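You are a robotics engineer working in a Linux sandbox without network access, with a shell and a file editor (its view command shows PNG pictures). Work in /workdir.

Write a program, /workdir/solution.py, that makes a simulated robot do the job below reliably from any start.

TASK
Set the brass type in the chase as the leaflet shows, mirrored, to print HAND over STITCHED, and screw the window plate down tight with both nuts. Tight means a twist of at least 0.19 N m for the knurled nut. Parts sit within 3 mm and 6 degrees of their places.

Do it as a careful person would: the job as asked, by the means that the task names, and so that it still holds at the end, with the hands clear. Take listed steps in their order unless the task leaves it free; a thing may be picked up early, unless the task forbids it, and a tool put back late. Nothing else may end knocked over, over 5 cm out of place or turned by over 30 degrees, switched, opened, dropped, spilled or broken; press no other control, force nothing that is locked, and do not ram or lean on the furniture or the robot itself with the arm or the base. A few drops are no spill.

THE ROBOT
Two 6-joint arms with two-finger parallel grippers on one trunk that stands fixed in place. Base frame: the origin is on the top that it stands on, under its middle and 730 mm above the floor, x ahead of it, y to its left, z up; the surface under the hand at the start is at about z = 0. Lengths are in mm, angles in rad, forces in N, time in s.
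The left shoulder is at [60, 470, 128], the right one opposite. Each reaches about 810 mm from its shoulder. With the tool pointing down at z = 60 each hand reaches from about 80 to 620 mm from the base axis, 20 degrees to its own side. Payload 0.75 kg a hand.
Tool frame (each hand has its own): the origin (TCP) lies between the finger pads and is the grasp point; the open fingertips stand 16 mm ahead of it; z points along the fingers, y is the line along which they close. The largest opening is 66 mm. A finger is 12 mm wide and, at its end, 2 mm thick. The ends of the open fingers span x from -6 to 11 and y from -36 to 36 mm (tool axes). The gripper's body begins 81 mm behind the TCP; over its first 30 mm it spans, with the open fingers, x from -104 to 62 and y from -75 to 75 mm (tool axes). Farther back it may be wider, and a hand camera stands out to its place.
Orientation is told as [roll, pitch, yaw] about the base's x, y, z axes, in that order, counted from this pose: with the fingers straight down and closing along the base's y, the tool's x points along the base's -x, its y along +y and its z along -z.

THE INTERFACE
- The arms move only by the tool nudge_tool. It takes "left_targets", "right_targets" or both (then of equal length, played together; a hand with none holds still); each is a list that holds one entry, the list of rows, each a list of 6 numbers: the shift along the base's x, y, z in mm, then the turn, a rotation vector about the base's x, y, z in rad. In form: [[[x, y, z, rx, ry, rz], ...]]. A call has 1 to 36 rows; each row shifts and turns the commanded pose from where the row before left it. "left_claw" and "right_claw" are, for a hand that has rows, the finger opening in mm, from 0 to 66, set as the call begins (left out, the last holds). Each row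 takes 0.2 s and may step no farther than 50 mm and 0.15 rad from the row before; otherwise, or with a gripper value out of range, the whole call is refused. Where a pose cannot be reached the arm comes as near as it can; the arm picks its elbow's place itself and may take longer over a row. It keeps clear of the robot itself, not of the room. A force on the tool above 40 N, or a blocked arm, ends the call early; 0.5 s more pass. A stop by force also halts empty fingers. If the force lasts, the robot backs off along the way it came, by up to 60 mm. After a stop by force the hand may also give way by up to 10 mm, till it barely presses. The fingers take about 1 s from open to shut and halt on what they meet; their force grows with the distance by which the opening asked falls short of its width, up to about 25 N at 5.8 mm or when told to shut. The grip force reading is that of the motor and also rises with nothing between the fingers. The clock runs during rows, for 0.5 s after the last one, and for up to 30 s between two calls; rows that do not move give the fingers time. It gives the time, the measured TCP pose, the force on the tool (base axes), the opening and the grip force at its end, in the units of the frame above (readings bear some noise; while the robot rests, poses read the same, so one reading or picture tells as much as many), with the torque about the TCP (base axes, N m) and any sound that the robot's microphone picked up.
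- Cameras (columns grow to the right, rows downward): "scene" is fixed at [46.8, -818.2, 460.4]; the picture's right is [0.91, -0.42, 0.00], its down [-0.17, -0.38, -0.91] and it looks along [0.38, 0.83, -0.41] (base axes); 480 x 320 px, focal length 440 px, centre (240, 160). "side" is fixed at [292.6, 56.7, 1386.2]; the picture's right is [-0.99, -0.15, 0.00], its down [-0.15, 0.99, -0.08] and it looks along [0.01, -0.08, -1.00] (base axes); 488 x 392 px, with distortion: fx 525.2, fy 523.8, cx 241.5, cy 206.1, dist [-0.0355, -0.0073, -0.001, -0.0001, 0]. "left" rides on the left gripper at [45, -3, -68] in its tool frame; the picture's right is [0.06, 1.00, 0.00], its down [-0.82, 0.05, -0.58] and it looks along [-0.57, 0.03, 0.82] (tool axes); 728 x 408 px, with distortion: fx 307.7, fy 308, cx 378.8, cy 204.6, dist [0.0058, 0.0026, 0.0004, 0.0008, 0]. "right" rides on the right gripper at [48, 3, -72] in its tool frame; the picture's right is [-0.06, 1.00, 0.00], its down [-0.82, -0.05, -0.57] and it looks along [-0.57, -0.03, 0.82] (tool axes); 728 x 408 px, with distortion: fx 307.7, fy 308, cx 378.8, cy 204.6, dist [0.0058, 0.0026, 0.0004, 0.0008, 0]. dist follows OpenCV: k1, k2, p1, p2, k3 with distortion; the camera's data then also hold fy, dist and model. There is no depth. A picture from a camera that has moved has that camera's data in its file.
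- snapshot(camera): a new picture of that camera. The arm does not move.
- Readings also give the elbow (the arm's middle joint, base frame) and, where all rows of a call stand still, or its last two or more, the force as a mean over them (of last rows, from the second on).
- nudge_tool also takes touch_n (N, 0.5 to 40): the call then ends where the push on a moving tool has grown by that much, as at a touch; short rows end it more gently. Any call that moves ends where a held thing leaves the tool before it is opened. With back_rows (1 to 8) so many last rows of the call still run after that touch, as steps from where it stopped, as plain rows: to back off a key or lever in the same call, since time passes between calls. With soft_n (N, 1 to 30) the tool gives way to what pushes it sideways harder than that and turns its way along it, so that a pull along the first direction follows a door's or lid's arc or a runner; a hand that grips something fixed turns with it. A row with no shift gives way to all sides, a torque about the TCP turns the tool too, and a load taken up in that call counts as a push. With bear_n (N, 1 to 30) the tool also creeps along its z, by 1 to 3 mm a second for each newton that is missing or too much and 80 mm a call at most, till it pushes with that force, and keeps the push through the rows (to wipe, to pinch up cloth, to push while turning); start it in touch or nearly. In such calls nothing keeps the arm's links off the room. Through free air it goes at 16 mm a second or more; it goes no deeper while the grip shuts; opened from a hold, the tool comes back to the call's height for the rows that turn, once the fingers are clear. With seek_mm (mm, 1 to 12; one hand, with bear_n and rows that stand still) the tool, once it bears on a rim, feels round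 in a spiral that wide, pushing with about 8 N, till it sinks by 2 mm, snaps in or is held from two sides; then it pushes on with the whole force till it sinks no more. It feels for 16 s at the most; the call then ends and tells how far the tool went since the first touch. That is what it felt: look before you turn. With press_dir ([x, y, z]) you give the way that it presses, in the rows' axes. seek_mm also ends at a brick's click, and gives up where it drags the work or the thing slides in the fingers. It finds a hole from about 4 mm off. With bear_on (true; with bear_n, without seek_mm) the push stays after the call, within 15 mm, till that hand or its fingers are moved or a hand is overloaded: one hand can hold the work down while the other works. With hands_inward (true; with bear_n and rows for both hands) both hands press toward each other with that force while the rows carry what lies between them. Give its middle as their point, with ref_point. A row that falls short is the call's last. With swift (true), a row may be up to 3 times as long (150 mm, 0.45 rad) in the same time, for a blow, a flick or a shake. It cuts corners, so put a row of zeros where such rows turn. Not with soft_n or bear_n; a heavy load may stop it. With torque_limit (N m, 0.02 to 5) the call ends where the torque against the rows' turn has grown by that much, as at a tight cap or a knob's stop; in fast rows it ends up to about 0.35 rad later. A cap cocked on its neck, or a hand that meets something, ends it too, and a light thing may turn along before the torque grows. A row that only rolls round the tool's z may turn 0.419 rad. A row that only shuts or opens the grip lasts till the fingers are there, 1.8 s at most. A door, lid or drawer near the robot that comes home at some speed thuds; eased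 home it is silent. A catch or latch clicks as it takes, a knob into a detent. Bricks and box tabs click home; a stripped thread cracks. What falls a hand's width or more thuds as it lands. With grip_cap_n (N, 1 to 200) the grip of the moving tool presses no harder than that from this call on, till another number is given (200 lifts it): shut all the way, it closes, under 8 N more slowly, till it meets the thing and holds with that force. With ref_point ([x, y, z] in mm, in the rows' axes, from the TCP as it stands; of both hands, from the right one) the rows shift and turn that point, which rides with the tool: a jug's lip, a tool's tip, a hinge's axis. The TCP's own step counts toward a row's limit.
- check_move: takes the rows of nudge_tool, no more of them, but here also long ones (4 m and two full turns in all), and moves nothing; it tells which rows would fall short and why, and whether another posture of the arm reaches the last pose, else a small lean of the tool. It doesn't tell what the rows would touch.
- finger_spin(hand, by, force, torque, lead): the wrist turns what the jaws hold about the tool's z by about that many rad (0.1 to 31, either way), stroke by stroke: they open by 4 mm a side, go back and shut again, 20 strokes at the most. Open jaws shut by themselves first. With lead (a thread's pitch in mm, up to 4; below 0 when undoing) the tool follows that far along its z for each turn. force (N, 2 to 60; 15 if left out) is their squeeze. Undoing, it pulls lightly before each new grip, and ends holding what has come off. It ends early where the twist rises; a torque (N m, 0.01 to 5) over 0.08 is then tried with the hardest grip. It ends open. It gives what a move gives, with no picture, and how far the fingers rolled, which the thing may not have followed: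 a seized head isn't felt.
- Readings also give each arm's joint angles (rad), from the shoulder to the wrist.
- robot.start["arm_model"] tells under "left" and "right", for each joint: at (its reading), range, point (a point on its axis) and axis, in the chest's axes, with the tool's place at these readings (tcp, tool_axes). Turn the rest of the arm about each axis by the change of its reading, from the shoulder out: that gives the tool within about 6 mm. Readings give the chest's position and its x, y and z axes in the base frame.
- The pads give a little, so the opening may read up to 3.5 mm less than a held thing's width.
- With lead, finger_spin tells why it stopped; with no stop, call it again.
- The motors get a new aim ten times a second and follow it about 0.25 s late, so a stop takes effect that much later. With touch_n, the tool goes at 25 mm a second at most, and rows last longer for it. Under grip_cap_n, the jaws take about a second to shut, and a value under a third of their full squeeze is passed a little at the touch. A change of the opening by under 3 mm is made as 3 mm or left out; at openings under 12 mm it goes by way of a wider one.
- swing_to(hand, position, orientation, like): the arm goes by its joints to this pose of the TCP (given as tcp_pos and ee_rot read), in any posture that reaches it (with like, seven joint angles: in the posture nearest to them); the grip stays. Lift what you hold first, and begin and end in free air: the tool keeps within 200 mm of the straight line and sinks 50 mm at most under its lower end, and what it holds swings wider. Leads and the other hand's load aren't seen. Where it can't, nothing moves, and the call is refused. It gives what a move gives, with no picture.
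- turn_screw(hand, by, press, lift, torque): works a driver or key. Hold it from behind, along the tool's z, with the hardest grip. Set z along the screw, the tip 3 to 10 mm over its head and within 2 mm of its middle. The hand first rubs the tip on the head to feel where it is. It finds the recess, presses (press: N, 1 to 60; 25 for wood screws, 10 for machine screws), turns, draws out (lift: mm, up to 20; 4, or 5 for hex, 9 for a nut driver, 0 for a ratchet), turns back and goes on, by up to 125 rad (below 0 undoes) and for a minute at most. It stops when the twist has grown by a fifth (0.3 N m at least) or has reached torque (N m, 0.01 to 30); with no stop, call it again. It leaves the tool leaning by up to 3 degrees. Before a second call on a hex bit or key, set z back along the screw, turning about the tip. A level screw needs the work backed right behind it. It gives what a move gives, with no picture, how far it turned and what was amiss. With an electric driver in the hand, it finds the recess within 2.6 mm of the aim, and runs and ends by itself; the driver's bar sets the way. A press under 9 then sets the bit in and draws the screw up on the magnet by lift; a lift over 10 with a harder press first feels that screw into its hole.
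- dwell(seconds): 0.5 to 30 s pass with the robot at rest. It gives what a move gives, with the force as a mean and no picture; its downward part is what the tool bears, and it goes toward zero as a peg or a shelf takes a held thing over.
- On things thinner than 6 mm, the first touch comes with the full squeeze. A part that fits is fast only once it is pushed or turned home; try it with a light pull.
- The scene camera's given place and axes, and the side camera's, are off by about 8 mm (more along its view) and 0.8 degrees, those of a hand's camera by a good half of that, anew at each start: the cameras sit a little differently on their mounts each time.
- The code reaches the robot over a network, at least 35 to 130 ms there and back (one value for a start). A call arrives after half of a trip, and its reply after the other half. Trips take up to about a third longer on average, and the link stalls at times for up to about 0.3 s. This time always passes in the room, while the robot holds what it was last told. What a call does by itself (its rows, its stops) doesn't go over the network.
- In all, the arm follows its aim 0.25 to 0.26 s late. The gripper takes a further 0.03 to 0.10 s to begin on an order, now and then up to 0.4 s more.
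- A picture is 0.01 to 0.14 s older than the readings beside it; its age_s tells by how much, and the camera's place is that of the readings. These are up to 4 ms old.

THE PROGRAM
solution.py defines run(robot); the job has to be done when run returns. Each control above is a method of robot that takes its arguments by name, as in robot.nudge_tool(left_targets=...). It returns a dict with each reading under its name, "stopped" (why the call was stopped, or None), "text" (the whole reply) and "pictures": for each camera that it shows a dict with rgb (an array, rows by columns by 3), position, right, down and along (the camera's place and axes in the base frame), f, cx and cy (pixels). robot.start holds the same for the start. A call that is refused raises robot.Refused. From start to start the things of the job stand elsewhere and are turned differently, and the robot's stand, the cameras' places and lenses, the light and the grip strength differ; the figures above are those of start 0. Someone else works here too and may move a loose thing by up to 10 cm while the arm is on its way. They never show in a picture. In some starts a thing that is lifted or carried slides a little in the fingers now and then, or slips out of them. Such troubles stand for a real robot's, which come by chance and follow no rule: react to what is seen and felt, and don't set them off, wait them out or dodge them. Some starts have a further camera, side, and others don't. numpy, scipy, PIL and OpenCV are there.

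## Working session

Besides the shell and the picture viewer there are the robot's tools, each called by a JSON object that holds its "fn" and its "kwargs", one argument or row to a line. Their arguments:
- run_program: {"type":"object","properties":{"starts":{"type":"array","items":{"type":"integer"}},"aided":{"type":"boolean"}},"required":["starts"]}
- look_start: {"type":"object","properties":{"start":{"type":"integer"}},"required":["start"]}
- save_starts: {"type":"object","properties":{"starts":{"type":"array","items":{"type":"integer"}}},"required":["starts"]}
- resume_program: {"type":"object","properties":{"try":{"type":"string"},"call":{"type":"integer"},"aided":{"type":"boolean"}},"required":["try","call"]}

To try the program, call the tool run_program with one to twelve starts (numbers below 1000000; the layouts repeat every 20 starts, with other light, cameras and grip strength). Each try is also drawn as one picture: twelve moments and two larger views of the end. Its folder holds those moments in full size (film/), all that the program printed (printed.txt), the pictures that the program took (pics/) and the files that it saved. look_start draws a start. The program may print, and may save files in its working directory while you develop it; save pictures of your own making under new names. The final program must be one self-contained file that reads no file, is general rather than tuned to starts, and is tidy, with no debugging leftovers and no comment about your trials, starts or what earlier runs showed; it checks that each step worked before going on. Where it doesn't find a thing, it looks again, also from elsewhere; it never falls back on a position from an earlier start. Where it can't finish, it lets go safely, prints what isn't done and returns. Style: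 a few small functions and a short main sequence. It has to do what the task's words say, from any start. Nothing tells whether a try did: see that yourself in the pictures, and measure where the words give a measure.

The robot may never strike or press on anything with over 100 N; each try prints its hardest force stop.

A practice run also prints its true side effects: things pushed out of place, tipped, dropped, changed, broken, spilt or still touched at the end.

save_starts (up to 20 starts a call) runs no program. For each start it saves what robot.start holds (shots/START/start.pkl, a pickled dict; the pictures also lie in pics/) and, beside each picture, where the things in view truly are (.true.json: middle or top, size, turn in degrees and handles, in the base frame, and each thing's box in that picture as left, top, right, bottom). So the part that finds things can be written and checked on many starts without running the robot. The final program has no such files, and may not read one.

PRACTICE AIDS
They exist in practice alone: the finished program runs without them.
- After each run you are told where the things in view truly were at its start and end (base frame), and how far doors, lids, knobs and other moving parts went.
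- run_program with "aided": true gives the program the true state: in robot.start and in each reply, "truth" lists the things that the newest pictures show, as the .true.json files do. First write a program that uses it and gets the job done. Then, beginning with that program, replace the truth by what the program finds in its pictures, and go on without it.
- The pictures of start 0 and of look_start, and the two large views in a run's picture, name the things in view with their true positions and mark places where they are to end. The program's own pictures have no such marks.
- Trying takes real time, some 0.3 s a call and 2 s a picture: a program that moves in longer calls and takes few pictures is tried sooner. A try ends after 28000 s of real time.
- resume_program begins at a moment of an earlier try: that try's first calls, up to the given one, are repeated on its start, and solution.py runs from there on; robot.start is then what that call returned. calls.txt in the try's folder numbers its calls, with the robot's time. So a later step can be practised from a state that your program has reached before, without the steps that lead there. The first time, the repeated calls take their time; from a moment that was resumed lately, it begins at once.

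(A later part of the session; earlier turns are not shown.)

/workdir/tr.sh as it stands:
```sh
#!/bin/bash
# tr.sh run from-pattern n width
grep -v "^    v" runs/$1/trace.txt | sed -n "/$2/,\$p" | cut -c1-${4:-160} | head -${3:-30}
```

```bash
cd /workdir; cat src/h_plan.py src/i_move.py
```

```text
# ---------------------------------------------------------------- choosing a grip

# thing: as it is once the fingers have shut; skew: its pose before that, and hold: the hand's pose, both in its frame;
# lean: about the closing axis when the hand lets go, None if it is to right the thing.
Grip = namedtuple("Grip", "cost arm thing skew hold opening lean direct")
LEANS = np.radians([0, 10, -10, 20, -20, 32, -32])
PAD = shift(3.5, 0, 11)
HOVER, DETOUR, SKEWED = 65, 3.0, 4.0
HOUSING = np.array([[x, y, z] for z, reach in ((81, 104), (104, 125), (170, 125)) for x, y in [
    (reach, 0), (reach - 8, 30), (reach - 8, -30), (50, 65), (50, -65), (0, 75), (0, -75), (-45, 55), (-45, -55),
    (-62, 0)]] + [[-58, 20, 58], [-58, -20, 58]])


def finger_points(opening, heights=(0, 7, 14, 24)):
    return np.array([[x, side * (opening / 2 + y), h - 16] for h in heights for side in (-1, 1)
                     for x in (-8.9 - 0.18 * h, -3.8, 1.3 + 0.37 * h) for y in (0, 2 + 0.45 * h)])


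def crowding(hands, opening, boxes, floor):
    """How close the open hand comes to the boxes at each pose: 0 with room to spare, high if it would touch."""
    local = np.vstack([finger_points(opening), HOUSING])
    margin = np.where(local[:, 2] > 40, 7, 0)
    points = local @ hands[:, :3, :3].transpose(0, 2, 1) + hands[:, None, :3, 3]
    gaps = np.where(margin, points[..., 2] - floor - MAT, 99)
    for pose, size in boxes:
        near = norm(hands[:, :2, 3] - pose[:2, 3]) < 220 + size[0]
        gaps[near] = np.minimum(gaps[near], norm(np.maximum(abs(apply(inv(pose), points[near])) - size, 0)))
    return np.interp((gaps - margin).min(1), [-7, 0, 2.5, 8], [12, 6, 0.6, 0])


def effort(arm, hands):
    return np.maximum(arm.strain(hands), arm.strain(hands @ shift(z=HOVER)))


def effort_to_set(bench, arm, name, hold):
    """How awkward it is to bring a thing so held to the next seat, tilted as it is on the way in."""
    seat = bench.chase @ SEATS[bench.count]
    return max(effort(arm, seat @ hold), arm.strain(seat @ shift(z=46) @ turn(-0.12 * X * (name != NUT)) @ hold))


def twins(thing):
    """The thing in each pose in which it looks the same."""
    if thing.name != NUT:
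        turns = [turn(Z * half) for half in (0, PI)[:1 + (thing.name in HALF_WAY_ROUND)]]
    elif abs(thing.pose[2, 2]) > 0.92:
        turns = [turn(Z * angle) for angle in np.arange(6) * PI / 6]
    else:
        turns = [turn(Z * np.arctan2(thing.pose[2, 1], thing.pose[2, 0])) @ turn(Y * half) for half in (0, PI)]
    return [thing._replace(pose=thing.pose @ step) for step in turns]


def shoved(thing):
    """The thing as it is, and as the shutting fingers can turn it: on the spot, and a leaning nut onto its rim."""
    axis, middle = thing.pose[:3, 2], middle_of(thing)
    if thing.name == PLATE or thing.name == NUT and abs(axis[2]) > 0.92:
        return [thing]
    tips = [0 * Z] + [unit(np.cross(Z, axis)) * np.arcsin(axis[2])] * int(thing.name == NUT and abs(axis[2]) > 0.3)
    turns = [upright(*middle, yaw) @ turn(tip) @ shift(*-middle) for tip in tips for yaw in (0, -0.5, 0.5)]
    return [thing] + [thing._replace(pose=step @ thing.pose) for step in turns[1:]]


def holds(thing):
    """The ways in which the fingers can take the thing: hold, width and lean."""
    pose, floor, round_ = thing.pose, corners(thing)[:, 2].min(), thing.name == NUT
    widths = {NUT: (None, 26, 9), PLATE: (None, 57.6, None)}.get(thing.name, (14.5, 14, 23))
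    for axis, width in enumerate(widths):
        if width is None or abs(pose[2, axis]) > 0.45:
            continue
        for closing in (pose[:3, axis], -pose[:3, axis]):
            up = pose[:3, 2] if stands(thing) else unit(Z - closing * closing[2])
            for lean in LEANS:
                axes = np.c_[np.cross(closing, up), closing, up] @ rot(Y * lean)
                if round_ and not stands(thing):
                    pad = pose[:3, 3] + 9.5 * up * (axis == 2)
                elif round_ or thing.name == PLATE:
                    pad = apply(pose, Z * (2.5 - 0.7 * round_)) - 2 * axes[:, 0] * round_
                elif stands(thing):
                    aside = -2.8 - 8 * max(0, axes[:, 2] @ pose[:3, 0]) if axis == 1 else 0
                    pad = apply(pose, (aside, 0, body_top(thing.name) - 4.6))
                else:
                    pad = apply(pose, Z * (12.5 if axis < 2 else 11))
                hand = frame(axes, pad) @ PAD
                clear = floor + 2 - 0.7 * round_ - apply(hand, finger_points(width, [0]))[:, 2].min()
                yield inv(pose) @ shift(z=max(0, clear) * (thing.name != PLATE)) @ hand, width, lean


def fit_to_set(name, hold, slack=0):
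    """Whether a thing so held can go straight to its place, without the fingers meeting the type."""
    limit = {NUT: 0.12, PLATE: 0.45}.get(name, 0.65)
    if abs(hold[1, 1]) < 0.95 or hold[2, 2] < np.cos(limit):
        return False
    if name in (NUT, PLATE):
        return abs(hold[0, 3]) < (5 if name == NUT else 25)
    fingers = apply(hold, finger_points(0, np.arange(0, 20, 1.5)))
    beside = fingers[fingers[:, 2] < body_top(name) + 0.5]
    return len(beside) > 36 and beside[:, 0].max() < 6.5 + slack and beside[:, 2].min() > 5.5


def righting(name, hold):
    """The lean that brings a thing so held nearest to upright, or a block from its head to its side; the tilt left."""
    tilt = np.arctan2(hold[2, 0], hold[2, 2])
    lean = np.clip(-tilt, -0.66, 0.58)
    return lean, tilt + lean - PI / 2 * (tilt > 2.45 and name != NUT)


def grips(bench, thing):
    """All grips on the thing, with what each costs apart from reaching it."""
    for twin, taken in [(twin, taken) for twin in twins(thing) for taken in shoved(twin)]:
        for hold, width, lean in holds(taken):
            if taken is not twin:
                points = apply(inv(taken.pose @ hold), corners(twin))
                width = 2 * abs(points[(abs(points[:, 0] + 2.5) < 9.5) & (points[:, 2] > -17), 1]).max(initial=width / 2)
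            left = righting(thing.name, hold)[1]
            tips = 2.0 if thing.name == NUT else 0.55 if twin.pose[2, 2] > -0.7 else 0.8
            rights = abs(hold[2, 1]) < 0.3 and -0.01 < left < tips
            for arm in bench.arms:
                at_seat = effort_to_set(bench, arm, thing.name, hold) if fit_to_set(thing.name, hold) else np.inf
                direct = at_seat < np.inf if stands(thing) else rights
                onward = DETOUR if not direct else at_seat + 0.2 * (hold[0, 0] < 0) if stands(thing) else 2 * left
                cost = onward + abs(lean) + abs((taken.pose @ hold)[2, 1]) + 0.05 * (arm is not bench.arm)
                yield Grip(cost + SKEWED * (taken is not twin), arm, taken, inv(taken.pose) @ twin.pose, hold,
                           min(width + 14, 66), None if rights else lean, direct)


def mat_crowding(grip):
    """How close a finger comes to the mat's edge, if the thing lies on the table beside it."""
    view, floor = grip.thing.view, corners(grip.thing)[:, 2].min()
    if view is None or grip.thing.name == PLATE or floor > 12:
        return 0
    ring = view.mat(np.c_[circle(24) + middle_of(grip.thing)[:2], np.full(20, floor + MAT)])
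    if (ring > 0).sum() > (0.55 if floor > 7 else 0.8) * (ring != 0).sum():
        return 0
    fingers = apply(grip.thing.pose @ grip.hold, finger_points(grip.opening, np.arange(0, 25, 3)))
    for gap, cost in ((0, 6), (1.5, 3), (3, 1.5), (4.5, 0.5)):
        low = fingers[fingers[:, 2] < floor + MAT + gap] * (1, 1, 0) + Z * (floor + MAT)
        if len(low) and (view.mat(low[:, None] + np.pad(circle(gap, corners=8), ((0, 0), (0, 1)))) > 0).any():
            return cost
    return 0


def resting_place(bench, grip):
    """The best place on the mat for a thing held by this grip: cost, the hand's pose there and the thing at rest."""
    lean, left = righting(grip.thing.name, grip.hold) if grip.lean is None else (grip.lean, 0)
    held = grip.thing._replace(pose=turn(Y * lean) @ inv(grip.hold), view=None)
    hand = shift(*-middle_of(held)[:2], -corners(held)[:, 2].min()) @ turn(Y * lean)
    rested = held._replace(pose=turn(-Y * left) @ held.pose)
    rested = rested._replace(pose=shift(*-middle_of(rested)[:2], -corners(rested)[:, 2].min()) @ rested.pose)
    places = np.array([upright(*spot, yaw) for spot in SPOTS[bench.free] for yaw in np.arange(12) * PI / 6]).reshape(-1, 4, 4)
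    cost = effort(grip.arm, places @ hand) + norm(places[:, :3, 3] - (bench.chase @ SEATS[bench.count])[:3, 3]) / 1000
    best = np.argsort(cost)[:min(500, np.isfinite(cost).sum())]
    if not len(best):
        return np.inf, None, None
    places, cost, boxes = places[best], cost[best], bench.obstacles(grip.thing)
    onward = np.full(len(places), DETOUR)
    for then in grips(bench, rested):
        if then.direct and then.cost < DETOUR:
            hands = places @ then.thing.pose @ then.hold
            price = then.cost + effort(then.arm, hands)
            better = price < onward
            price[better] += crowding(hands[better], then.opening, boxes, MAT)
            onward = np.minimum(onward, price)
    cost += onward + crowding(places @ hand, grip.opening, boxes, MAT)
    return cost.min(), places[cost.argmin()] @ hand, rested._replace(pose=places[cost.argmin()] @ rested.pose)


def lookout(grip):
    return grip.thing.pose @ grip.hold @ shift(-8, 0, HOVER)


def reachable(grip):
    return grip.arm.reaches(lookout(grip), grip.thing.pose @ grip.hold @ shift(z=-4))


def poised(bench, grip):
    """Whether the hand in use is turned about as it is for this grip."""
    return grip.arm is bench.arm and norm(between(grip.arm.pose, grip.thing.pose @ grip.hold)[3:]) < 0.45


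def choose_grip(bench, thing, inertia=0.0):
    """The best grip on the thing: one that takes it to its seat or rights it, or else leads to such a one."""
    boxes, floor, options = bench.obstacles(thing), corners(thing)[:, 2].min(), {}
    for grip in grips(bench, thing):
        hand = grip.thing.pose @ grip.hold
        cost = grip.cost + effort(grip.arm, hand) + inertia * (not poised(bench, grip))
        if cost < np.inf:
            cost += 2 * sum(norm(between(hand, tried) * [1, 1, 1, 100, 100, 100]) < 30 for tried in bench.failed)
            for narrow in (0, 5, 10)[:1 if thing.name == PLATE else 3]:
                option = grip._replace(opening=grip.opening - narrow)
                room = crowding(hand[None], option.opening, boxes, floor)[0] + mat_crowding(option) + (narrow / 8.5) ** 3
                options.setdefault((grip.arm, *hand.round(2).flat), []).append(option._replace(cost=cost + room))
    best, count = (np.inf, None), 0
    for grip in sorted((min(same, key=lambda grip: grip.cost) for same in options.values()), key=lambda grip: grip.cost):
        if grip.cost >= best[0] or count == 16:
            break
        reached = reachable(grip) if grip.cost + 0.5 * (not grip.direct) < best[0] else False
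        if reached is not False:
            onward = 0 if grip.direct else min(resting_place(bench, grip)[0], 99)
            best, count = min(best, (grip.cost + onward + 5 * (not reached), grip), key=lambda pair: pair[0]), count + 1
    return best[1]


# ---------------------------------------------------------------- taking and putting down

def refit(view, thing, reach, others=(), least=0.5):
    """The thing as it shows in a new picture, if it is within reach of where it was."""
    shape, free = SHAPES[thing.name], 0.001 if thing.name == NUT else 0.1
    if thing.name == PLATE:
        pose, share, count = locate(view, shape, thing.pose, reach, others)
    else:
        guess = search(view, shape, thing.pose, (reach, reach, min(reach / 2, 9)), 1.5, others=others)[0]
        pose, share, count = fit(view, shape, guess, [8, 8, 8, .04, .04, free], others, axes=guess[:3, :3])
    return Thing(thing.name, pose, share, view) if share >= least - 0.1 * (thing.name == NUT) and count >= 30 else None


def sight(bench, hint, grip):
    """Look at a known thing from just above; what really lies there, if anything."""
    bench.use(grip.arm)
    bench.failed.append(grip.thing.pose @ grip.hold)
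    grip.arm.travel(lookout(grip), max(grip.opening, 50))
    view, place = grip.arm.look(), middle_of(hint)
    bench.note_room(view)
    seen = [thing for thing in bench.note_things(view, place) if norm(middle_of(thing)[:2] - place[:2]) < 60]
    bench.forget(hint)
    like = [thing for thing in seen if could_be(thing, hint.name) or hint.name == UNREAD != NUT != thing.name]
    if hint.name == PLATE or bench.under(hint) and all(apart(thing, hint) > 12 for thing in like):
        faint = refit(view, hint, 36 if hint.name == PLATE else 9, bench.under(hint))
    elif all(norm(middle_of(thing)[:2] - place[:2]) > 30 for thing in seen) and (hint.name == NUT or not stands(hint)):
        faint = refit(view, hint, 24, least=0.6)
    else:
        faint = None
    if faint:
        like = [above_table(faint)]
        bench.things += like
    if like:
        bench.failed.pop()
        thing = min(like, key=lambda thing: apart(thing, hint))
        return turned_over(thing) if stands(thing) and hint.name == NUT and stands(turned_over(hint)) else thing


def could_be(thing, name):
    """Whether it is the part of that name, or a block whose face does not show."""
    return thing.name == name or name in [*TYPE, UNREAD] and thing.name in (BLANK, UNREAD) and (
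        thing.name == UNREAD or not stands(thing))


def close_in(bench, thing, name):
    """Look at a known thing from where it is best taken; the grip for it, if it could be the named part."""
    for looks in range(6):
        grip = choose_grip(bench, thing, 0.3 * looks ** 2)
        if grip and looks and poised(bench, grip):
            return grip
        if grip and grip.arm is not bench.arm:
            bench.use(grip.arm)
            grip = grip if reachable(grip) else choose_grip(bench, thing)
        if not grip and looks < 2:  # it may prove to be within reach when seen from nearby
            nearer = shift(*30 * unit(np.r_[(350, 0) - middle_of(thing)[:2], 0]))
            grip = choose_grip(bench, thing._replace(pose=nearer @ thing.pose, view=None))
        thing = sight(bench, thing, grip) if grip else bench.forget(thing)
        if not (thing and could_be(thing, name)):
            return None


def find(bench, name):
    """Bring a hand over a thing that could be the named part, searching if none is known; the grip for it."""
    searches, last = 0, (bench.chase @ SEATS[bench.count])[:3, 3]
    for _ in range(20):
        hint = max((thing for thing in bench.things if could_be(thing, name)), default=None, key=lambda thing: (
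            worth(thing) + 0.1 * stands(thing) + 0.2 * (thing.name == name) + len(bench.under(thing))
            - norm(middle_of(thing) - (bench.chase @ SEATS[bench.count])[:3, 3]) / 2000))
        if hint:
            last, grip = middle_of(hint), close_in(bench, hint, name)
            if grip:
                return grip
        elif searches < 3:
            searches += 1
            bench.search_for([name, UNREAD][:1 + (name in TYPE)], last)
    raise Unfinished(f"the {title(name)} was not found within reach")


def pick(bench, grip):
    """Close in on the thing by sight, take it and lift it."""
    arm, thing = grip.arm, grip.thing
    bench.failed.append(thing.pose @ grip.hold)
    up, reach = 18 if corners(thing)[:, 2].min() > 8 else 25, 9
    for _ in range(6):
        goal = thing.pose @ grip.hold @ shift(z=up)
        arm.go(goal, pace=20 if reach > 5 else 9, opening=grip.opening)
        arm.settle(goal, 2 if up else 1.2, 2)
        seen = refit(arm.look(), thing._replace(pose=thing.pose @ grip.skew), reach, bench.under(thing))
        if not seen:
            raise Trouble(f"the {title(thing.name)} is not where it was")
        thing = seen._replace(pose=seen.pose @ inv(grip.skew))
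        off = abs((inv(thing.pose @ grip.hold) @ arm.pose)[:3, 3])
        if (off < (1.4, 2.5, 1.8)).all():
            break
        up, reach = 0 if off[1] < 3 and off[0] < 5 else min(up, 14), 4.5
    if (off > (3.5, 4, 3.5)).any():
        raise Trouble(f"the hand does not get to the {title(thing.name)}")
    arm.relax(opening=0)
    if arm.opening < 6:
        raise Trouble("the fingers shut on nothing")
    bench.forget(*[other for other in bench.things if other.view is grip.thing.view
                   and norm(middle_of(other) - middle_of(grip.thing)) < 5])
    centring = shift(y=-(inv(thing.pose @ grip.hold) @ arm.pose)[1, 3])
    arm.held, bench.troubles = grip._replace(thing=thing, hold=inv(thing.pose) @ arm.pose @ centring), 0
    arm.go(shift(z=15) @ arm.pose, shift(z=HOVER) @ arm.pose, pace=20)
    bench.note_room(watch_held(arm))
    bench.failed.pop()


def watch_held(arm, others=()):
    """A new picture, with the hold brought up to date from it, and the held thing masked."""
    view, thing = arm.look(), arm.held.thing
    if arm.opening < 6:
        raise Trouble(f"the {title(thing.name)} is not in the fingers")
    shape, known, axes = HELD[thing.name], view.hand @ inv(arm.held.hold), view.hand[:3, :3]
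    turns = {NUT: (.008, .002, .0002), PLATE: (.016, .012, .004)}.get(thing.name, (.004, .012, .004))
    spread = np.array([.5, .2, .5, *turns])
    pose, share, count = fit(view, shape, known, spread, others, (3, 2, 2), axes)
    pad, best = view.hand @ inv(PAD), 1.3 * share * count
    for lean in (0, 0.2, -0.2, 0.45, -0.45)[:1 if thing.name in (BLANK, NUT) else 5]:
        if share > 0.65:
            break
        guess = search(view, shape, pad @ turn(Y * lean) @ inv(pad) @ known, (6, 6, 6), 1.5, others=others)[0]
        result = fit(view, shape, guess, 5 * spread, others, (4, 3, 2, 2), axes)
        aside = abs(between(known, result[0])[:3] @ axes[:, 1])
        if result[1] > 0.5 and result[1] * result[2] > best and aside < 2.5:
            (pose, share, count), best = result, result[1] * result[2]
    arm.held = arm.held._replace(thing=thing._replace(pose=pose, quality=share), hold=inv(pose) @ view.hand)
    if thing.name != PLATE:
        view.hide(view.silhouette(arm.held.thing))
    return view


def lower(arm, goal):
    """Go down to about the goal in short steps, till the held thing rests on something."""
    arm.go(goal @ shift(z=14), shift(z=14) @ goal, pace=20)
    for z in range(9, -20, -5):
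        before = arm.pose[2, 3]
        arm.push(shift(z=z) @ goal, pace=3)
        if before - arm.pose[2, 3] < 2 and arm.pose[2, 3] - goal[2, 3] - z > 4:
            break


def let_go(arm, opening):
    arm.relax(lowering=0.8)
    arm.grip(opening, grip_cap_n=FULL)
    arm.held = None
    arm.go(arm.pose @ shift(z=18), arm.pose @ shift(z=HOVER - 10), pace=14)


def roll_over(arm, angle):
    """Draw a lightly held nut along the mat, so that it rolls over its edge by about that angle."""
    arm.grip(0, grip_cap_n=8)
    way = unit(np.cross(Z, arm.pose[:3, 1])) * (13 * angle + 4)
    arm.push(shift(*way) @ arm.forward(arm.plan)[0], pace=3)


def put_aside(bench):
    """Put the held thing on a bare part of the mat, upright if it can be, for a better grip."""
    arm = bench.arm
    for _ in range(5):
        _, hand, rested = resting_place(bench, arm.held)
        if hand is None:
            raise Unfinished("there is no room on the mat")
        if norm(between(arm.pose, hand @ shift(z=HOVER)) * [1, 1, 1, 100, 100, 100]) < 35:
            break
        arm.travel(hand @ shift(z=HOVER))
        bench.note_room(watch_held(arm))
    held = arm.held
    lower(arm, hand)
    if held.thing.name == NUT and held.lean is None and righting(NUT, held.hold)[1] > 0.9:
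        roll_over(arm, righting(NUT, held.hold)[1] - 0.8)
    let_go(arm, max(held.opening, arm.opening + 10))
    bench.things.append(rested._replace(quality=1))


def regain(bench):
    """After trouble: lift the hand clear, make its aim known again, and note where a lost thing should be."""
    arm = bench.arm
    bench.troubles += 1
    below = arm.pose[:3, 3] * (1, 1, 0) + Z * MAT
    if arm.held and arm.opening < 6:
        bench.things.append(Thing(arm.held.thing.name, upright(*below, heading(arm.held.thing.pose))))
        arm.held = None
    opening = None if arm.held else min(max(arm.opening + 10, 23), 66)
    arm.send([arm.aim] * 4 + [shift(z=max(20, TRAVEL - arm.pose[2, 3])) @ arm.aim], opening, grip_cap_n=FULL)
    arm.swing(arm.rest(arm.joints), arm.joints)
    if arm.joints[4] < 0.1:  # the wrist has flipped over
        arm.park()
```

```bash
cd /workdir; cat src/j_set.py src/k_clamp.py src/w_main.py; cat log.py p1.py x7.py
```

```text
# ---------------------------------------------------------------- setting the parts

def watch_chase(bench, reach, others=()):
    """Bring the chase's pose and the hold up to date from one picture."""
    arm, shape = bench.arm, CHASES[bench.count]
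    view = watch_held(arm, [(shape, bench.chase)] * (reach < 12)) if arm.held else arm.look()
    others = [(HELD[arm.held.thing.name], arm.held.thing.pose)] if arm.held else others
    for wider in (reach, max(reach, 12), 33)[:1 + 2 * (reach < 33)]:
        pose, share, count = locate(view, shape, bench.chase, wider, others)
        if share > 0.5 and count > 60:
            bench.chase = pose
            return view
    raise ChaseLost("the chase is not where it was")


def offset(bench, seat, pose):
    """How far a pose is from the seat: along and about the seat's axes."""
    return between(np.eye(4), inv(bench.chase @ seat) @ pose)


def over(bench, seat, x, y, z, tilt=0.0, dip=0.0, yaw=0.0):
    """The hand's pose with the held part this far from its seat, its far edge tilted down and its left end dipped."""
    return bench.chase @ seat @ upright(x, y, z, yaw) @ turn([-tilt, -dip, 0]) @ bench.arm.held.hold


def approach(bench, seat, place):
    bench.arm.travel(over(bench, seat, *place))
    watch_chase(bench, 33)


def hover(bench, seat, place, within):
    """Bring the held part to a place just over its seat, by sight."""
    arm, blocked = bench.arm, 0
    for reach in (8, 2, 2, 2, 2):
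        arm.go(over(bench, seat, *place), pace=12)
        arm.settle(over(bench, seat, *place), min(within), 2)
        blocked += offset(bench, seat, arm.pose @ inv(arm.held.hold))[2] > place[2] + 7
        if blocked == 2:
            raise Trouble("something lies in the way")
        watch_chase(bench, reach)
        if (abs(offset(bench, seat, arm.held.thing.pose)[:3] - place[:3]) < within).all():
            break


def set_block(bench, seat):
    """Lower the block with one edge of its foot first, sweep it into the corner of the slot, then stand it straight."""
    arm, name = bench.arm, PARTS[bench.count]
    approach(bench, seat, (-9, -3, 46, 0.12))
    arm.go(over(bench, seat, -9, -3, 34, 0.12), over(bench, seat, -8, -3, 18, 0.12), pace=12)
    for firm in (0, 1.5, 3):
        hover(bench, seat, (-5.5, -3, 10.5, 0.12), (2.5, 2, 4.5))
        if not fit_to_set(name, arm.held.hold, 2.5):
            break
        arm.go(over(bench, seat, -5, -3, 3, 0.12), pace=4)
        steps = [(2 + firm, -3, 2.5, 0.12), (1 + firm, -3, 0, 0.12), (1 + firm, 3 + firm, -1, 0.12), (1 + firm, 0.5, -1.5)]
        for farther in (3, 4.5, 0):
            for step in steps:
                arm.push(over(bench, seat, *step), pace=3)
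            watch_chase(bench, 2)
            off = offset(bench, seat, arm.held.thing.pose)
            if off[0] > -1.3 or off[2] > 2.6:
                break
            steps = [(farther + firm, 0, -0.5)]
        if (abs(off) < (2.5, 1.5, 2.6, .06, .1, .08)).all():
            let_go(arm, 23)
            return True
        arm.go(shift(z=12) @ arm.pose, pace=6)
    return False


def set_plate(bench, seat):
    """Hook the far window over its row, then rock the plate level so that the near row and the studs pass too."""
    arm, slant = bench.arm, (0.17, 0.015)
    approach(bench, seat, (0, 0, 45))
    for firm in (3, 5, 4):
        hover(bench, seat, (-2.5, 2.5, 24, *slant), (1.5, 1.5, 4))
        arm.go(over(bench, seat, -2.5, 2.5, 17.5, *slant), pace=4)
        steps = [(-2.5, 2.5, 13.5, *slant), (-2.5, -1 - firm, 11.5, *slant), (1 + firm, -firm, 10.5, *slant), (0, firm, 9.5, 0.17),
                 (0, firm, 8.5, 0.06), (0, -firm, 7.5, 0.06), (0, -firm, 6), (0, firm, 4), (0, 0, -1)]
        for _ in range(3):
            arm.push(*[over(bench, seat, *step) for step in steps], pace=3)
            watch_chase(bench, 2)
            x, y, z = offset(bench, seat, arm.held.thing.pose)[:3]
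            if z < 5:
                let_go(arm, 66)
                return True
            steps = [(firm * np.cos(a), firm * np.sin(a), z - 4, 0, 0, 0.012 * np.sin(2.5 * a)) for a in np.arange(13)]
            steps.append((0, 0, z - 7))
        arm.go(shift(z=12) @ arm.pose, pace=6)
    return False


WOUND, UNWOUND, ON_TIP = -2.9, 2.95, 6.3  # the last joint at the ends of a stroke; a loose nut's height over its seat
WIDE = 37  # the opening round a nut


def across(bench, seat):
    """The nut's seat, turned so that a hand over it looks across the chase with most of a stroke before it."""
    seats = [seat @ turn(Z * side * PI / 2) for side in (-1, 1)]
    return max(seats, key=lambda seat: wrap(bench.arm.winding(bench.chase @ seat) + 0.25))


def start_nut(bench, seat):
    """Press the nut lightly on its stud, and slide it about till the stud's tip takes it."""
    arm, aim = bench.arm, np.zeros(2)
    seat = across(bench, seat) @ turn(-Z * heading(arm.held.hold))
    approach(bench, seat, (0, 0, 45))
    hover(bench, seat, (0, 0, 11.5), (1.2, 1.2, 2.5))
    arm.go(over(bench, seat, 0, 0, 8), pace=2)
    for _ in range(6):
        arm.push(over(bench, seat, *aim, 5), pace=1.5)
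        watch_chase(bench, 2)
        off = offset(bench, seat, arm.held.thing.pose)
        if norm(off[:2]) < 0.9 and off[2] < ON_TIP + 1.2:
            arm.relax()
            arm.grip(WIDE)
            arm.held, bench.strokes = None, 0
            return True
        aim = 0.6 * aim - off[:2] - 0.5 * unit(off[:2])
    arm.go(shift(z=12) @ arm.pose, pace=6)
    return False


def surround_nut(bench, seat, height, aside=0.0):
    """Bring the open fingers round the nut on its stud, clear of the plate; the nut's height over its seat."""
    arm = bench.arm
    roll_open(arm, arm.winding(bench.chase @ seat))
    for _ in range(10):
        view = watch_chase(bench, 8, [(MOUNTED[NUT], bench.chase @ seat @ shift(z=height))])
        pose, share, _ = max((fit(view, MOUNTED[NUT], bench.chase @ seat @ shift(z=z), [1, 1, 2, .02, .02, .0002],
                                  [(CHASES[bench.count], bench.chase)], (8, 4, 2, 2)) for z in (height, 1)),
                             key=lambda result: result[1])
        height = offset(bench, seat, pose)[2] if share > 0.6 else height
        hand = bench.chase @ seat @ shift(aside, 0, 14.9 + 0.35 * height)
        off = abs(between(np.eye(4), inv(hand) @ arm.pose))
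        if (off < (2.2, 2.5, 1.3 + 0.2 * height, .035, .035, .2)).all():
            arm.relax(hand)
            return height
        if off[1] > 4.5 and off[2] > 4 + height or off[1] > 9:
            arm.go(arm.pose @ shift(z=max(0, 20 - off[2])), hand @ shift(z=20), pace=12)
        else:
            arm.go(hand, pace=8)
            arm.settle(hand, 1.3)
    raise Trouble("the fingers do not get round the nut")


def roll_open(arm, angle):
    if arm.roll(angle - arm.winding(), torque_limit=0.12):
        raise Trouble("the open fingers have met something")


def grip_nut(bench, seat, force):
    bench.arm.grip(0, grip_cap_n=force)
    bench.strokes += 1
    if bench.arm.opening < 15:
        bench.on_stud = False
        bench.things.append(Thing(NUT, bench.chase @ seat))
        raise Trouble("the nut is not on its stud")


def screw_down(bench, seat):
    """Run the nut down with a light grip, stroke by stroke, and tighten it with the hardest; whether it is tight."""
    arm, seat, height, firm = bench.arm, across(bench, seat), ON_TIP, 0
    if norm(offset(bench, seat, arm.pose)[:3]) > 35:
        arm.travel(bench.chase @ seat @ shift(z=HOVER), WIDE)
        watch_chase(bench, 33)
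    while firm < 2:
        high = height > 2.2
        height = surround_nut(bench, seat, height, 0 if high else 1.5)
        if height < ON_TIP - 3 - 1.2 * bench.strokes:  # it takes the thread with one face only, else it slides down
            bench.things.append(turned_over(Thing(NUT, bench.chase @ seat @ shift(z=height), 1)))
            bench.on_stud = False
            break
        if bench.strokes > 22:
            raise Unfinished("the nut does not get tight")
        if high and height > 2:
            roll_open(arm, UNWOUND)
            grip_nut(bench, seat, 8)
            arm.roll(WOUND - UNWOUND, torque_limit=0.1)
            height -= 0.9
        else:
            grip_nut(bench, seat, FULL)
            twist = tighten(arm)
            firm += (twist > 0.25) + (twist > 0.31)
        arm.grip(WIDE, grip_cap_n=FULL)
    arm.go(arm.pose @ shift(z=18), arm.pose @ shift(z=HOVER), pace=14)
    return firm >= 2


def tighten(arm):
    """One stroke in short steps, till the twist stays well over that of a tight nut; the twist that it has borne."""
    twists = [0.0] * 3
    while arm.winding() > WOUND + 0.3 and arm.opening > 21 and sum(twist > 0.25 for twist in twists) < 4:
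        arm.roll(-0.3 if len(twists) > 3 and twists[-1] < 0.1 else -0.06)
        twists.append(float(arm.reply[arm.hand + "_moment"][2]))
    arm.relax()
    return sorted(twists)[-3]


# ---------------------------------------------------------------- the job

def title(name):
    return {BLANK: "blank", "*": "lozenge", UNREAD: "block", NUT: NUT, PLATE: PLATE}.get(name, name + " block")


def seated(bench, thing):
    """Whether the thing is the next part and sits in its place, or is a nut on its stud."""
    name, seat = PARTS[bench.count], SEATS[bench.count]
    limits = (4, 4, 10, .2, .2, 4) if name == NUT else (3, 2.5, 3, .09, .09, .09)
    return thing.name == name and any((abs(offset(bench, seat, twin.pose)) < limits).all() for twin in twins(thing))


def in_place(bench):
    """Whether the part just let go of shows in its seat. If not, it is noted as a loose thing there."""
    view = watch_chase(bench, 8)
    thing = Thing(PARTS[bench.count], bench.chase @ SEATS[bench.count], 1)
    pose, share, _ = fit(view, SHAPES[thing.name], thing.pose, [2, 2, 2, .02, .02, .04], bench.under(thing))
    if share > 0.55 and seated(bench, thing._replace(pose=pose)):
        return True
    bench.things.append(thing)
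    return False


def ready(bench):
    """Whether the hand holds the next part so that it can put it in."""
    name, held = PARTS[bench.count], bench.arm.held
    return (held.direct and held.thing.name == name and fit_to_set(name, held.hold, 2.5) and bench.troubles < 3
            and effort(bench.arm, over(bench, SEATS[bench.count], 0, 0, 0)) < np.inf)


def attempt(bench):
    """Fetch the next part and put it in, or else put it on the mat for a better grip; whether it is mounted."""
    name, seat = PARTS[bench.count], SEATS[bench.count]
    if not (bench.arm.held or bench.on_stud):
        grip = find(bench, name)
        if not seated(bench, grip.thing):
            pick(bench, grip)
        else:
            bench.forget(*[thing for thing in bench.things if apart(thing, grip.thing) < 5])
            if name != NUT:
                return True
            bench.on_stud = True
    if bench.arm.held:
        if not (ready(bench) and {PLATE: set_plate, NUT: start_nut}.get(name, set_block)(bench, seat)):
            put_aside(bench)
            return False
        bench.on_stud = name == NUT
    return screw_down(bench, seat) if bench.on_stud else in_place(bench)


def mount(bench):
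    """Mount the next part, beginning again after trouble."""
    trouble, bench.failed, bench.on_stud, bench.strokes = None, [], False, 0
    for _ in range(20):
        try:
            if trouble:
                regain(bench)
            if isinstance(trouble, ChaseLost):
                bench.find_chase()
            trouble = None
            if attempt(bench):
                bench.count += 1
                return
        except (Trouble, bench.arm.robot.Refused) as error:
            trouble = error
    raise Unfinished(f"the {title(PARTS[bench.count])} could not be put in")


def prepare(bench):
    """Calibrate the cameras and find the things."""
    for _ in range(3):
        try:
            for arm in bench.arms:
                arm.calibrate()
            return bench.survey()
        except (Trouble, bench.arms[0].robot.Refused):
            bench.use(None)
    raise Unfinished("the chase was not found")


def retire(bench):
    """Put down whatever is held, and take the hands clear."""
    for _ in range(3):
        try:
            if bench.arm:
                regain(bench)
                if bench.arm.held:
                    put_aside(bench)
            return bench.use(None)
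        except (Trouble, Unfinished, bench.arm.robot.Refused):
            pass


def run(robot):
    bench = Bench(robot)
    try:
        prepare(bench)
        while bench.count < len(PARTS):
            mount(bench)
        print("The type is set and both nuts are tight.")
    except Unfinished as reason:
        print(f"Not done: {reason}. Still to mount: {', '.join(title(name) for name in PARTS[bench.count:])}.")
    finally:
        retire(bench)


import pickle as _pk, time as _time, sys as _sys, traceback as _tb
np.set_printoptions(precision=1, suppress=True, linewidth=190)
READS,  LOG, _S = [], [], dict(t=0, calls=0)
import builtins as _bi
_F = []
def print(*a, **k):
    if not _F: _F.append(open("trace.txt", "w"))
    _bi.print(*a, file=_F[0], flush=True)
    if str(a[0]).startswith(("END", "Not done", "The type", "RESULT")): _bi.print(*a)
def d6(a, b):
    m = inv(a) @ b
    return np.r_[m[:3, 3], np.degrees(rotvec(m))]
def _p(t): return "%s%s %s %.2f" % (t.name, "" if stands(t) else "~%.1f" % t.pose[2, 2], np.r_[middle_of(t), np.degrees(heading(t.pose))].round().astype(int), t.quality)
def _logged_look(self):
    reply = self.robot.snapshot(camera=self.hand)
    pic, t = reply["pictures"][self.hand], reply.get("truth") or []
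    t = t["things"] if isinstance(t, dict) else t
    if _S["bench"].count >= 16 and _S.get("truth"):
        for x in t:
            if "plate" in x["name"] or "nut" in x["name"]: print("        TRUE", *[v for k, v in x.items() if k != "box"])
    v = self.view(pic).hide_fingers(self.opening)
    f = _sys._getframe(1)
    while f.f_code.co_name in ("watch_held", "watch_chase", "w", "hover"): f = f.f_back
    LOG.append(dict(pic={**pic, "rgb": None}, snap=len(LOG) + _S.get("cal", 0), hand=v.hand, mount=self.mount, op=self.opening, h=self.hand, tag=f.f_code.co_name, t=self.reply["time"],
                    chase=_S["bench"].chase, count=_S["bench"].count, truth=t, held=self.held and (self.held.thing.name, self.held.hold)))
    v.n = len(LOG) - 1
    return v
Arm.look = _logged_look
_read = Arm.read
def _logged_read(self, reply):
    _S["t"] = reply["time"]; _S["calls"] += 1; _read(self, reply)
    if hasattr(self, "aim") and any(w in reply["text"] for w in ("short", "reach", "near")): print("   TEXT", _S["t"], reply["stopped"], [l[:300] for l in reply["text"].split("\n") if any(w in l for w in ("short", "reach", "near"))])
    if _time.time() - _T0 > globals().get("CAP", 2900) and not _S.get("cut"): _S["cut"] = 1; raise Unfinished("DEV TIME CAP")
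    if hasattr(self, "aim"): READS.append((reply["time"], self.hand, self.joints, self.solve(self.aim, self.joints), reply[self.hand + "_wrist_force"], reply[self.hand + "_moment"], self.forward(self.joints)[1], self.opening, _sys._getframe(2).f_code.co_name))
Arm.read = _logged_read
_binit = Bench.__init__
def _init(self, robot):
    _S["bench"] = self; _binit(self, robot)
Bench.__init__ = _init
def _wrap(name, before=None, after=None, space=None):
    space = space or globals()
    f = space[name] if isinstance(space, dict) else getattr(space, name)
    def w(*a, **k):
        if before: print(before(*a, **k))
        r = f(*a, **k)
        if after:
            t = after(r, *a, **k)
            if t: print(t)
        return r
    if isinstance(space, dict): space[name] = w
    else: setattr(space, name, w)
def _state(b):
    return dict(chase=b.chase, count=b.count, things=[t._replace(view=None)[:3] for t in b.things], free=b.free, green=b.green, mounts=[a.mount for a in b.arms], t=_S["t"], n=len(LOG))
STATES = []
def _mount(b):
    name = PARTS[b.count]; _S["seat"] = SEATS[b.count]; STATES.append(_state(b))
    return "== %s %d  t=%.0f view %d real %.0f cpu %.0f" % (name, b.count, _S["t"], len(LOG), _time.time() - _T0, _time.process_time())
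_wrap("mount", _mount)
_wrap("survey", None, lambda r, b: "survey chase %s free %d\n  " % (None if b.chase is None else d6(np.eye(4), b.chase), b.free.sum()) + "\n  ".join(map(_p, b.things)), Bench)
_wrap("search_for", lambda b, n, near: "  SEARCH %s near %s view %d" % (n, near, len(LOG)), None, Bench)
_wrap("sight", None, lambda r, b, h, g: "  sight v%d %s -> %s" % (len(LOG) - 1, _p(h), r and _p(r)))
_wrap("choose_grip", None, lambda r, b, t, *a: None if r else "  NO GRIP " + _p(t))
_wrap("pick", lambda b, g: "  pick %s skew %.1f cost %.2f direct %d lean %s op %.0f x %s z %s" % (g.arm.hand, norm(rotvec(g.skew)), g.cost, g.direct, g.lean and round(g.lean, 2), g.opening, *((g.thing.pose @ g.hold)[:3, [0, 2]].T * 10)),
      lambda r, b, g: "   held v%d op %.1f off %s" % (len(LOG) - 1, g.arm.opening, d6(g.hold, g.arm.held.hold)))
_wrap("put_aside", None, lambda r, b: "  ASIDE v%d %s" % (len(LOG) - 1, _p(b.things[-1])))
_fit = fit
def fit(*a, **k):
    r = _fit(*a, **k); _S["fitpose"] = r[0]; _S["q"] = _S.get("q", [])[-3:] + [r[1:]]; return r
_wrap("watch_chase", None, lambda r, b, reach, o=(): "    v%d %s q %.2f %.2f/%d C %s F %s" % (len(LOG) - 1, b.arm.held and d6(b.chase @ _S["seat"], b.arm.held.thing.pose), b.arm.held.thing.quality if b.arm.held else 0, *_S["q"][-1], d6(np.eye(4), b.chase)[[0, 1, 2, 5]], np.array(b.arm.reply[b.arm.hand + "_wrist_force"]).round().astype(int)))
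_wrap("in_place", None, lambda r, b: "   IN PLACE %s %s q %.2f/%d" % (r, d6(b.chase @ _S["seat"], _S["fitpose"]), *_S["q"][-1]))
def _roll(r, a, angle, *k, **kk):
    f = _sys._getframe(2).f_code.co_name; _S.setdefault("tw", [])
    if f == "tighten": _S["tw"].append("%.2f:%.2f" % (a.winding(), a.reply[a.hand + "_moment"][2]))
    if r: return "     ROLL STOP %s %.2f j6 %.2f op %.1f %s" % (f, angle, a.joints[5], a.opening, r[:70])
    if f == "screw_down": return "     stroke op %.1f" % a.opening
_wrap("roll", None, _roll, Arm)
def _tight(r, a):
    t, _S["tw"] = _S["tw"], []
    return "     TIGHTEN %.2f op %.1f %s" % (r, a.opening, " ".join(t[-8:]))
_wrap("tighten", None, _tight)
_wrap("surround_nut", None, lambda r, b, s, h, a=0: "   NUT v%d h %.1f -> %.1f fit %s q %.2f/%d hand %s" % (len(LOG) - 1, h, r, d6(b.chase @ s, _S["fitpose"]), *_S["q"][-1], d6(b.chase @ s, b.arm.pose)))
_wrap("regain", lambda b: "   TROUBLE %s" % (_sys._getframe(2).f_locals.get("trouble") or _sys._getframe(3).f_locals.get("trouble")))
_wrap("calibrate", None, lambda r, a: _S.update(cal=_S.get("cal", 0) + 1), Arm)
_wrap("roll_over", lambda a, angle: "   ROLL OVER %.2f op %.1f hold %s" % (angle, a.opening, d6(a.held.hold, np.eye(4))), lambda r, a, angle: "    after v%d op %.1f F %s" % (a.look().n, a.opening, a.reply[a.hand + "_wrist_force"]))
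_wrap("find_chase", lambda b: "  FIND CHASE", None, Bench)
_T0 = _time.time()
_run = run
def run(robot):
    try: globals().get("main", _run)(robot)
    except Exception: print("END", _tb.format_exc())
    finally:
        import resource
        print("END t=%.0f calls %d views %d real %.0f cpu %.0f mem %.0f" % (_S["t"], _S["calls"], len(LOG), _time.time() - _T0, _time.process_time(), resource.getrusage(0).ru_maxrss / 1e3))
        _pk.dump(LOG, open("log.pkl", "wb")); _pk.dump(READS, open("reads.pkl", "wb")); _pk.dump(STATES + [_state(_S["bench"])], open("states.pkl", "wb"))
from dev import *
import types,sys
def fake(s):
    st=pickle.load(open(f'shots/{s}/start.pkl','rb')); robot=types.SimpleNamespace(start=st,check_move=lambda **k:dict(text='every row is in reach')); b=Bench(robot)
    T={}
    import json
    for f in glob.glob(f'shots/{s}/pics/*.true.json'):
        for t in json.load(open(f))['things']: T[(t['name'],*t['centre'])]=t
    for t in T.values():
        P=upright(*t['centre'][:2],t['foot_top_z'][0],np.radians(t['yaw']))
        if 'chase' in t['name']: b.chase=shift(z=15)@P
        elif 'block' in t['name']:
            if t['tilt']: P=P@shift(-10,0,7.2)@turn(Y*PI/2)
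            b.things.append(Thing(UNREAD if t['tilt'] else tname(t['name']),P,1))
    c=b.chase[:3,3] if s!=16 else np.array([350,50,30]); b.things.append(Thing(PLATE,upright(c[0]-100,c[1],29,-PI/2)))
    free=(SPOTS[:,0]>c[0]-140+38)&(SPOTS[:,0]<c[0]+190-38)&(abs(SPOTS[:,1]-c[1])<310)
    for pose,size in b.obstacles(Thing(NUT,shift(5000))): free&=norm(np.maximum(abs(apply(inv(pose),SPOTS+Z*10))-size,0)[:,:2])>38
    b.free=free; b.arm=b.arms[0]; return b
if __name__=='__main__':
  for s in eval(sys.argv[1]):
    b=fake(s); out=[]; t0=time.time()
    for i,name in enumerate(TYPE):
        c=[t for t in b.things if t.name==name] or [t for t in b.things if t.name==UNREAD]
        if not c: out.append(name+':none'); b.count+=1; continue
        t=c[0]; txt=name+':'
        for k in range(4):
            g=choose_grip(b,t); b.forget(t)
            if g is None: txt+='NOGRIP'; break
            b.arm=g.arm; txt+='%s%d(%.1f)'%(g.arm.hand[0],np.degrees(np.arcsin(-g.hold[2,0])) if stands(t) else 99,g.cost)
            if g.direct and stands(t): break
            c,h,t=resting_place(b,g)
            if t is None: txt+='NOROOM'; break
            if stands(t): t=t._replace(name=name)
            b.things.append(t)
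        out.append(txt); b.count+=1
    print(s,b.chase[:2,3],'%.0fs'%(time.time()-t0),' '.join(out))

def rescue(bench, thing):
    name = thing.name; trouble = None; bench.failed = []
    seat = _S["seat"] = SEATS[17] if name == NUT else SEATS[TYPE.index(name) if name in TYPE else 11]
    name = NUT if name == NUT else "E" if name == UNREAD else name
    moves = 0
    for n in range(8):
        try:
            if trouble: regain(bench)
            trouble = None
            if not bench.arm.held:
                thing = min((t for t in bench.things if (t.name == NUT) == (name == NUT) and t.name != PLATE), key=lambda t: norm(middle_of(t)[:2] - middle_of(thing)[:2]))
                grip = close_in(bench, thing, name)
                if grip is None:
                    near = min((t for t in bench.things if t.name != PLATE), key=lambda t: norm(middle_of(t)[:2] - middle_of(thing)[:2]))
                    if moves and stands(near) and norm(middle_of(near)[:2] - middle_of(thing)[:2]) < 40: return "ok(%s) %d/%d" % (near.name, moves, n)
                    return "LOST %d/%d" % (moves, n)
                thing = grip.thing
                if moves and grip.direct and stands(thing): return "ok %d/%d" % (moves, n)
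                pick(bench, grip)
            put_aside(bench); thing = bench.things[-1]; moves += 1
        except (Trouble, bench.arm.robot.Refused) as error:
            trouble = error
    return "FAILED %d" % moves

CAP = 1500
def main(robot):
    bench = Bench(robot); prepare(bench); out = []
    for t in list(bench.things):
        if t.name not in (PLATE, NUT) and min(norm(middle_of(t)[:2] - a.points[1, :2]) for a in bench.arms) < 170:
            print("== RESCUE", _p(t), "t=%.0f view %d" % (_S["t"], len(LOG))); STATES.append(_state(bench))
            print("RESULT", _p(t), rescue(bench, t))
    CHASES[16] = CHASES[0]
    for n in (17, 18, 19):
        CHASES[n] = chase_shape(0); CHASES[n].play = 0.6
        for name, seat in zip(PARTS[16:n], SEATS[16:]): CHASES[n].add(MOUNTED[name], seat[:3, 3])
        CHASES[n].marks = CHASES[n].marks[abs(CHASES[n].marks[:, 0]) < 70]
    CHASES[16] = chase_shape(0); CHASES[16].edges = CHASES[16].edges[(abs(CHASES[16].edges[:, :2]) > (117, 37)).any(1)]
    bench.count = 16
    try:
        while bench.count < len(PARTS): mount(bench)
        print("RESULT done")
    except Unfinished as reason: print("RESULT", reason, bench.count)
    retire(bench)
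```

```bash
cd /workdir; ./tr.sh 032_start3 "== nut" 40 200; ./tr.sh 032_start5 "== nut" 30 200
```

```text
== nut 17  t=117 view 36 real 180 cpu 25
  sight v36 nut [150 199  15  60] 1.00 -> nut [162 201  26  -3] 1.03
  pick left skew 0.0 cost 3.04 direct 0 lean None op 40 x [-5.5 -8.4  0.2] z [ 0.3  0.  10. ]
   held v40 op 24.8 off [ 2.1 -0.2  0.2  0.7  0.4 -0.2]
  ASIDE v41 nut [200 -20  20  90] 1.00
  sight v42 nut [200 -20  20  90] 1.00 -> nut [195 -22  24  -2] 1.01
  pick left skew 0.0 cost 3.07 direct 0 lean None op 40 x [ 4.8 -8.8  0.7] z [0.3 1.  9.9]
   held v47 op 24.5 off [ 0.4  0.  -0.3 -0.3  0.5 -0. ]
  ASIDE v48 nut [200 -20  19  90] 1.00
  sight v49 nut [200 -20  19  90] 1.00 -> nut [193 -22  23  -4] 1.02
  pick left skew 0.0 cost 3.07 direct 0 lean None op 40 x [ 4.4 -9.   0.7] z [ 0.3  0.9 10. ]
   held v55 op 24.0 off [ 0.9 -0.   1.   0.1 -0.1 -0.3]
  ASIDE v56 nut [200 -20  19  90] 1.00
  sight v57 nut [200 -20  19  90] 1.00 -> nut [194 -22  23   0] 1.01
  pick left skew 0.0 cost 3.08 direct 0 lean None op 40 x [ 5.1 -8.6  0.4] z [ 0.5  0.8 10. ]
   held v63 op 24.0 off [ 0.5 -0.2 -0.3  1.  -0.7  0. ]
  ASIDE v64 nut [200 -20  20  90] 1.00
  sight v65 nut [200 -20  20  90] 1.00 -> nut [194 -22  23   0] 1.02
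  pick left skew 0.0 cost 3.07 direct 0 lean None op 40 x [ 5.  -8.7  0.5] z [ 0.3  0.8 10. ]
   held v71 op 24.0 off [ 0.5  0.  -0.1 -0.6 -0.8 -0.1]
  ASIDE v72 nut [180 -20  20  90] 1.00
  sight v73 nut [180 -20  20  90] 1.00 -> nut [173 -22  24  -1] 1.02
  pick left skew 0.0 cost 3.07 direct 0 lean None op 40 x [ 4.8 -8.8  0.5] z [ 0.4  0.8 10. ]
   held v79 op 24.0 off [ 0.2 -0.1 -1.   0.5 -0.8  0. ]
  ASIDE v80 nut [180 -20  19  90] 1.00
  sight v81 nut [180 -20  19  90] 1.00 -> nut [173 -22  24  -1] 1.00
  pick left skew 0.0 cost 3.06 direct 0 lean None op 40 x [ 4.9 -8.7  0.7] z [ 0.2  0.9 10. ]
   held v86 op 24.0 off [ 0.8 -0.1  0.  -0.  -0.4  0. ]
  ASIDE v87 nut [200   0  19  90] 1.00
  sight v88 nut [200   0  19  90] 1.00 -> nut [195  -2  23   0] 1.00
  pick left skew 0.0 cost 3.06 direct 0 lean None op 40 x [ 5.1 -8.6  0.7] z [ 0.2  1.  10. ]
   held v92 op 24.0 off [ 1.   0.1 -1.  -0.6 -1.   0. ]
  ASIDE v93 nut [200   0  20  90] 1.00
  sight v94 nut [200   0  20  90] 1.00 -> nut [194  -1  24   1] 0.99
  pick left skew 0.0 cost 3.05 direct 0 lean None op 40 x [ 5.1 -8.6  0.7] z [ 0.1  0.9 10. ]
   held v98 op 24.0 off [ 0.9 -0.1 -0.1  0.  -1.  -0.4]
  ASIDE v99 nut [200   0  19  90] 1.00
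  sight v100 nut [200   0  19  90] 1.00 -> nut [193  -1  23   0] 1.00
  pick left skew 0.0 cost 3.08 direct 0 lean None op 40 x [ 5.  -8.6  0.7] z [0.3 1.  9.9]
   held v104 op 24.0 off [ 0.2 -0.  -1.   0.  -1.1  0.2]
== nut 17  t=79 view 30 real 144 cpu 20
  sight v30 nut~0.6 [  86  -15   12 -176] 0.92 -> nut~0.7 [  84  -10   12 -179] 0.95
  pick left skew 0.0 cost 4.28 direct 1 lean None op 40 x [-9.4 -0.4  3.4] z [3.4 0.2 9.4]
   held v35 op 25.1 off [-2.   2.   1.   0.1 -1.5  1.2]
  ASIDE v36 nut [ 160 -100   20   89] 1.00
  sight v37 nut [ 160 -100   20   89] 1.00 -> nut [153 -99  18  -5] 1.00
  sight v38 nut [153 -99  18  -5] 1.00 -> nut [152 -99  17 -60] 0.99
  pick left skew 0.0 cost 3.81 direct 0 lean None op 40 x [ 4.2  8.4 -3.4] z [3.  2.2 9.3]
   held v44 op 25.1 off [-0.2 -0.1  1.3  0.3 -1.4  0.1]
  ASIDE v45 nut [160  20  19 150] 1.00
  sight v46 nut [160  20  19 150] 1.00 -> nut [163   9  19   1] 1.01
  sight v47 nut [163   9  19   1] 1.01 -> nut [163   8  18 -61] 0.99
  pick left skew 0.0 cost 0.53 direct 1 lean None op 40 x [5.3 8.3 2. ] z [ 0.5 -2.7  9.6]
   held v52 op 25.1 off [ 1.6 -0.4 -0.1  0.6 -2.1  0.5]
   TROUBLE the fingers do not get round the nut
   NUT v76 h 6.3 -> 6.3 fit [ 0.5  1.3  2.8 -0.   0.1  0. ] q 0.12/16 hand [-0.1  0.2 19.5 -0.3 -0.   0. ]
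   TROUBLE the nut is not on its stud
  sight v77 nut [246 -59  38   4] 0.00 -> nut [ 243 -110   21    2] 0.99
  sight v78 nut [ 243 -110   21    2] 0.99 -> nut [ 242 -107   19   -1] 1.01
  sight v79 nut [ 242 -107   19   -1] 1.01 -> nut [240 -97  26  -3] 1.00
  pick right skew 0.0 cost 0.20 direct 1 lean None op 40 x [ 0.6 10.   0.8] z [ 0.5 -0.8 10. ]
   held v82 op 24.3 off [ 2.6  0.1  0.2 -0.1 -0.5  0.2]
   NUT v88 h 6.3 -> 1.9 fit [-0.6 -0.1  1.8  0.2  0.8  0. ] q 0.79/102 hand [-1.4 -0.6 14.4 -0.  -0.1  0. ]
  sight v89 nut~-1.0 [ 245  -51   46 -179] 1.00 -> nut~-0.9 [240 -48  42  62] 1.00
  sight v90 nut~-0.9 [240 -48  42  62] 1.00 -> nut~-0.9 [239 -49  41 -63] 0.96
  pick right skew 0.0 cost 10.26 direct 1 lean None op 40 x [-9.3  1.2 -3.4] z [-3.5 -1.7  9.2]
   held v94 op 24.3 off [-0.2  0.3  0.6 -0.3 -1.2 -0.4]
   ROLL OVER 1.05 op 24.3 hold [  -2.7    0.   -13.7 -170.8   -0.5  -55.6]
    after v96 op 24.3 F [3.8, 4.4, 1.0]
  ASIDE v96 nut [ 260 -120   20 -120] 1.00
```

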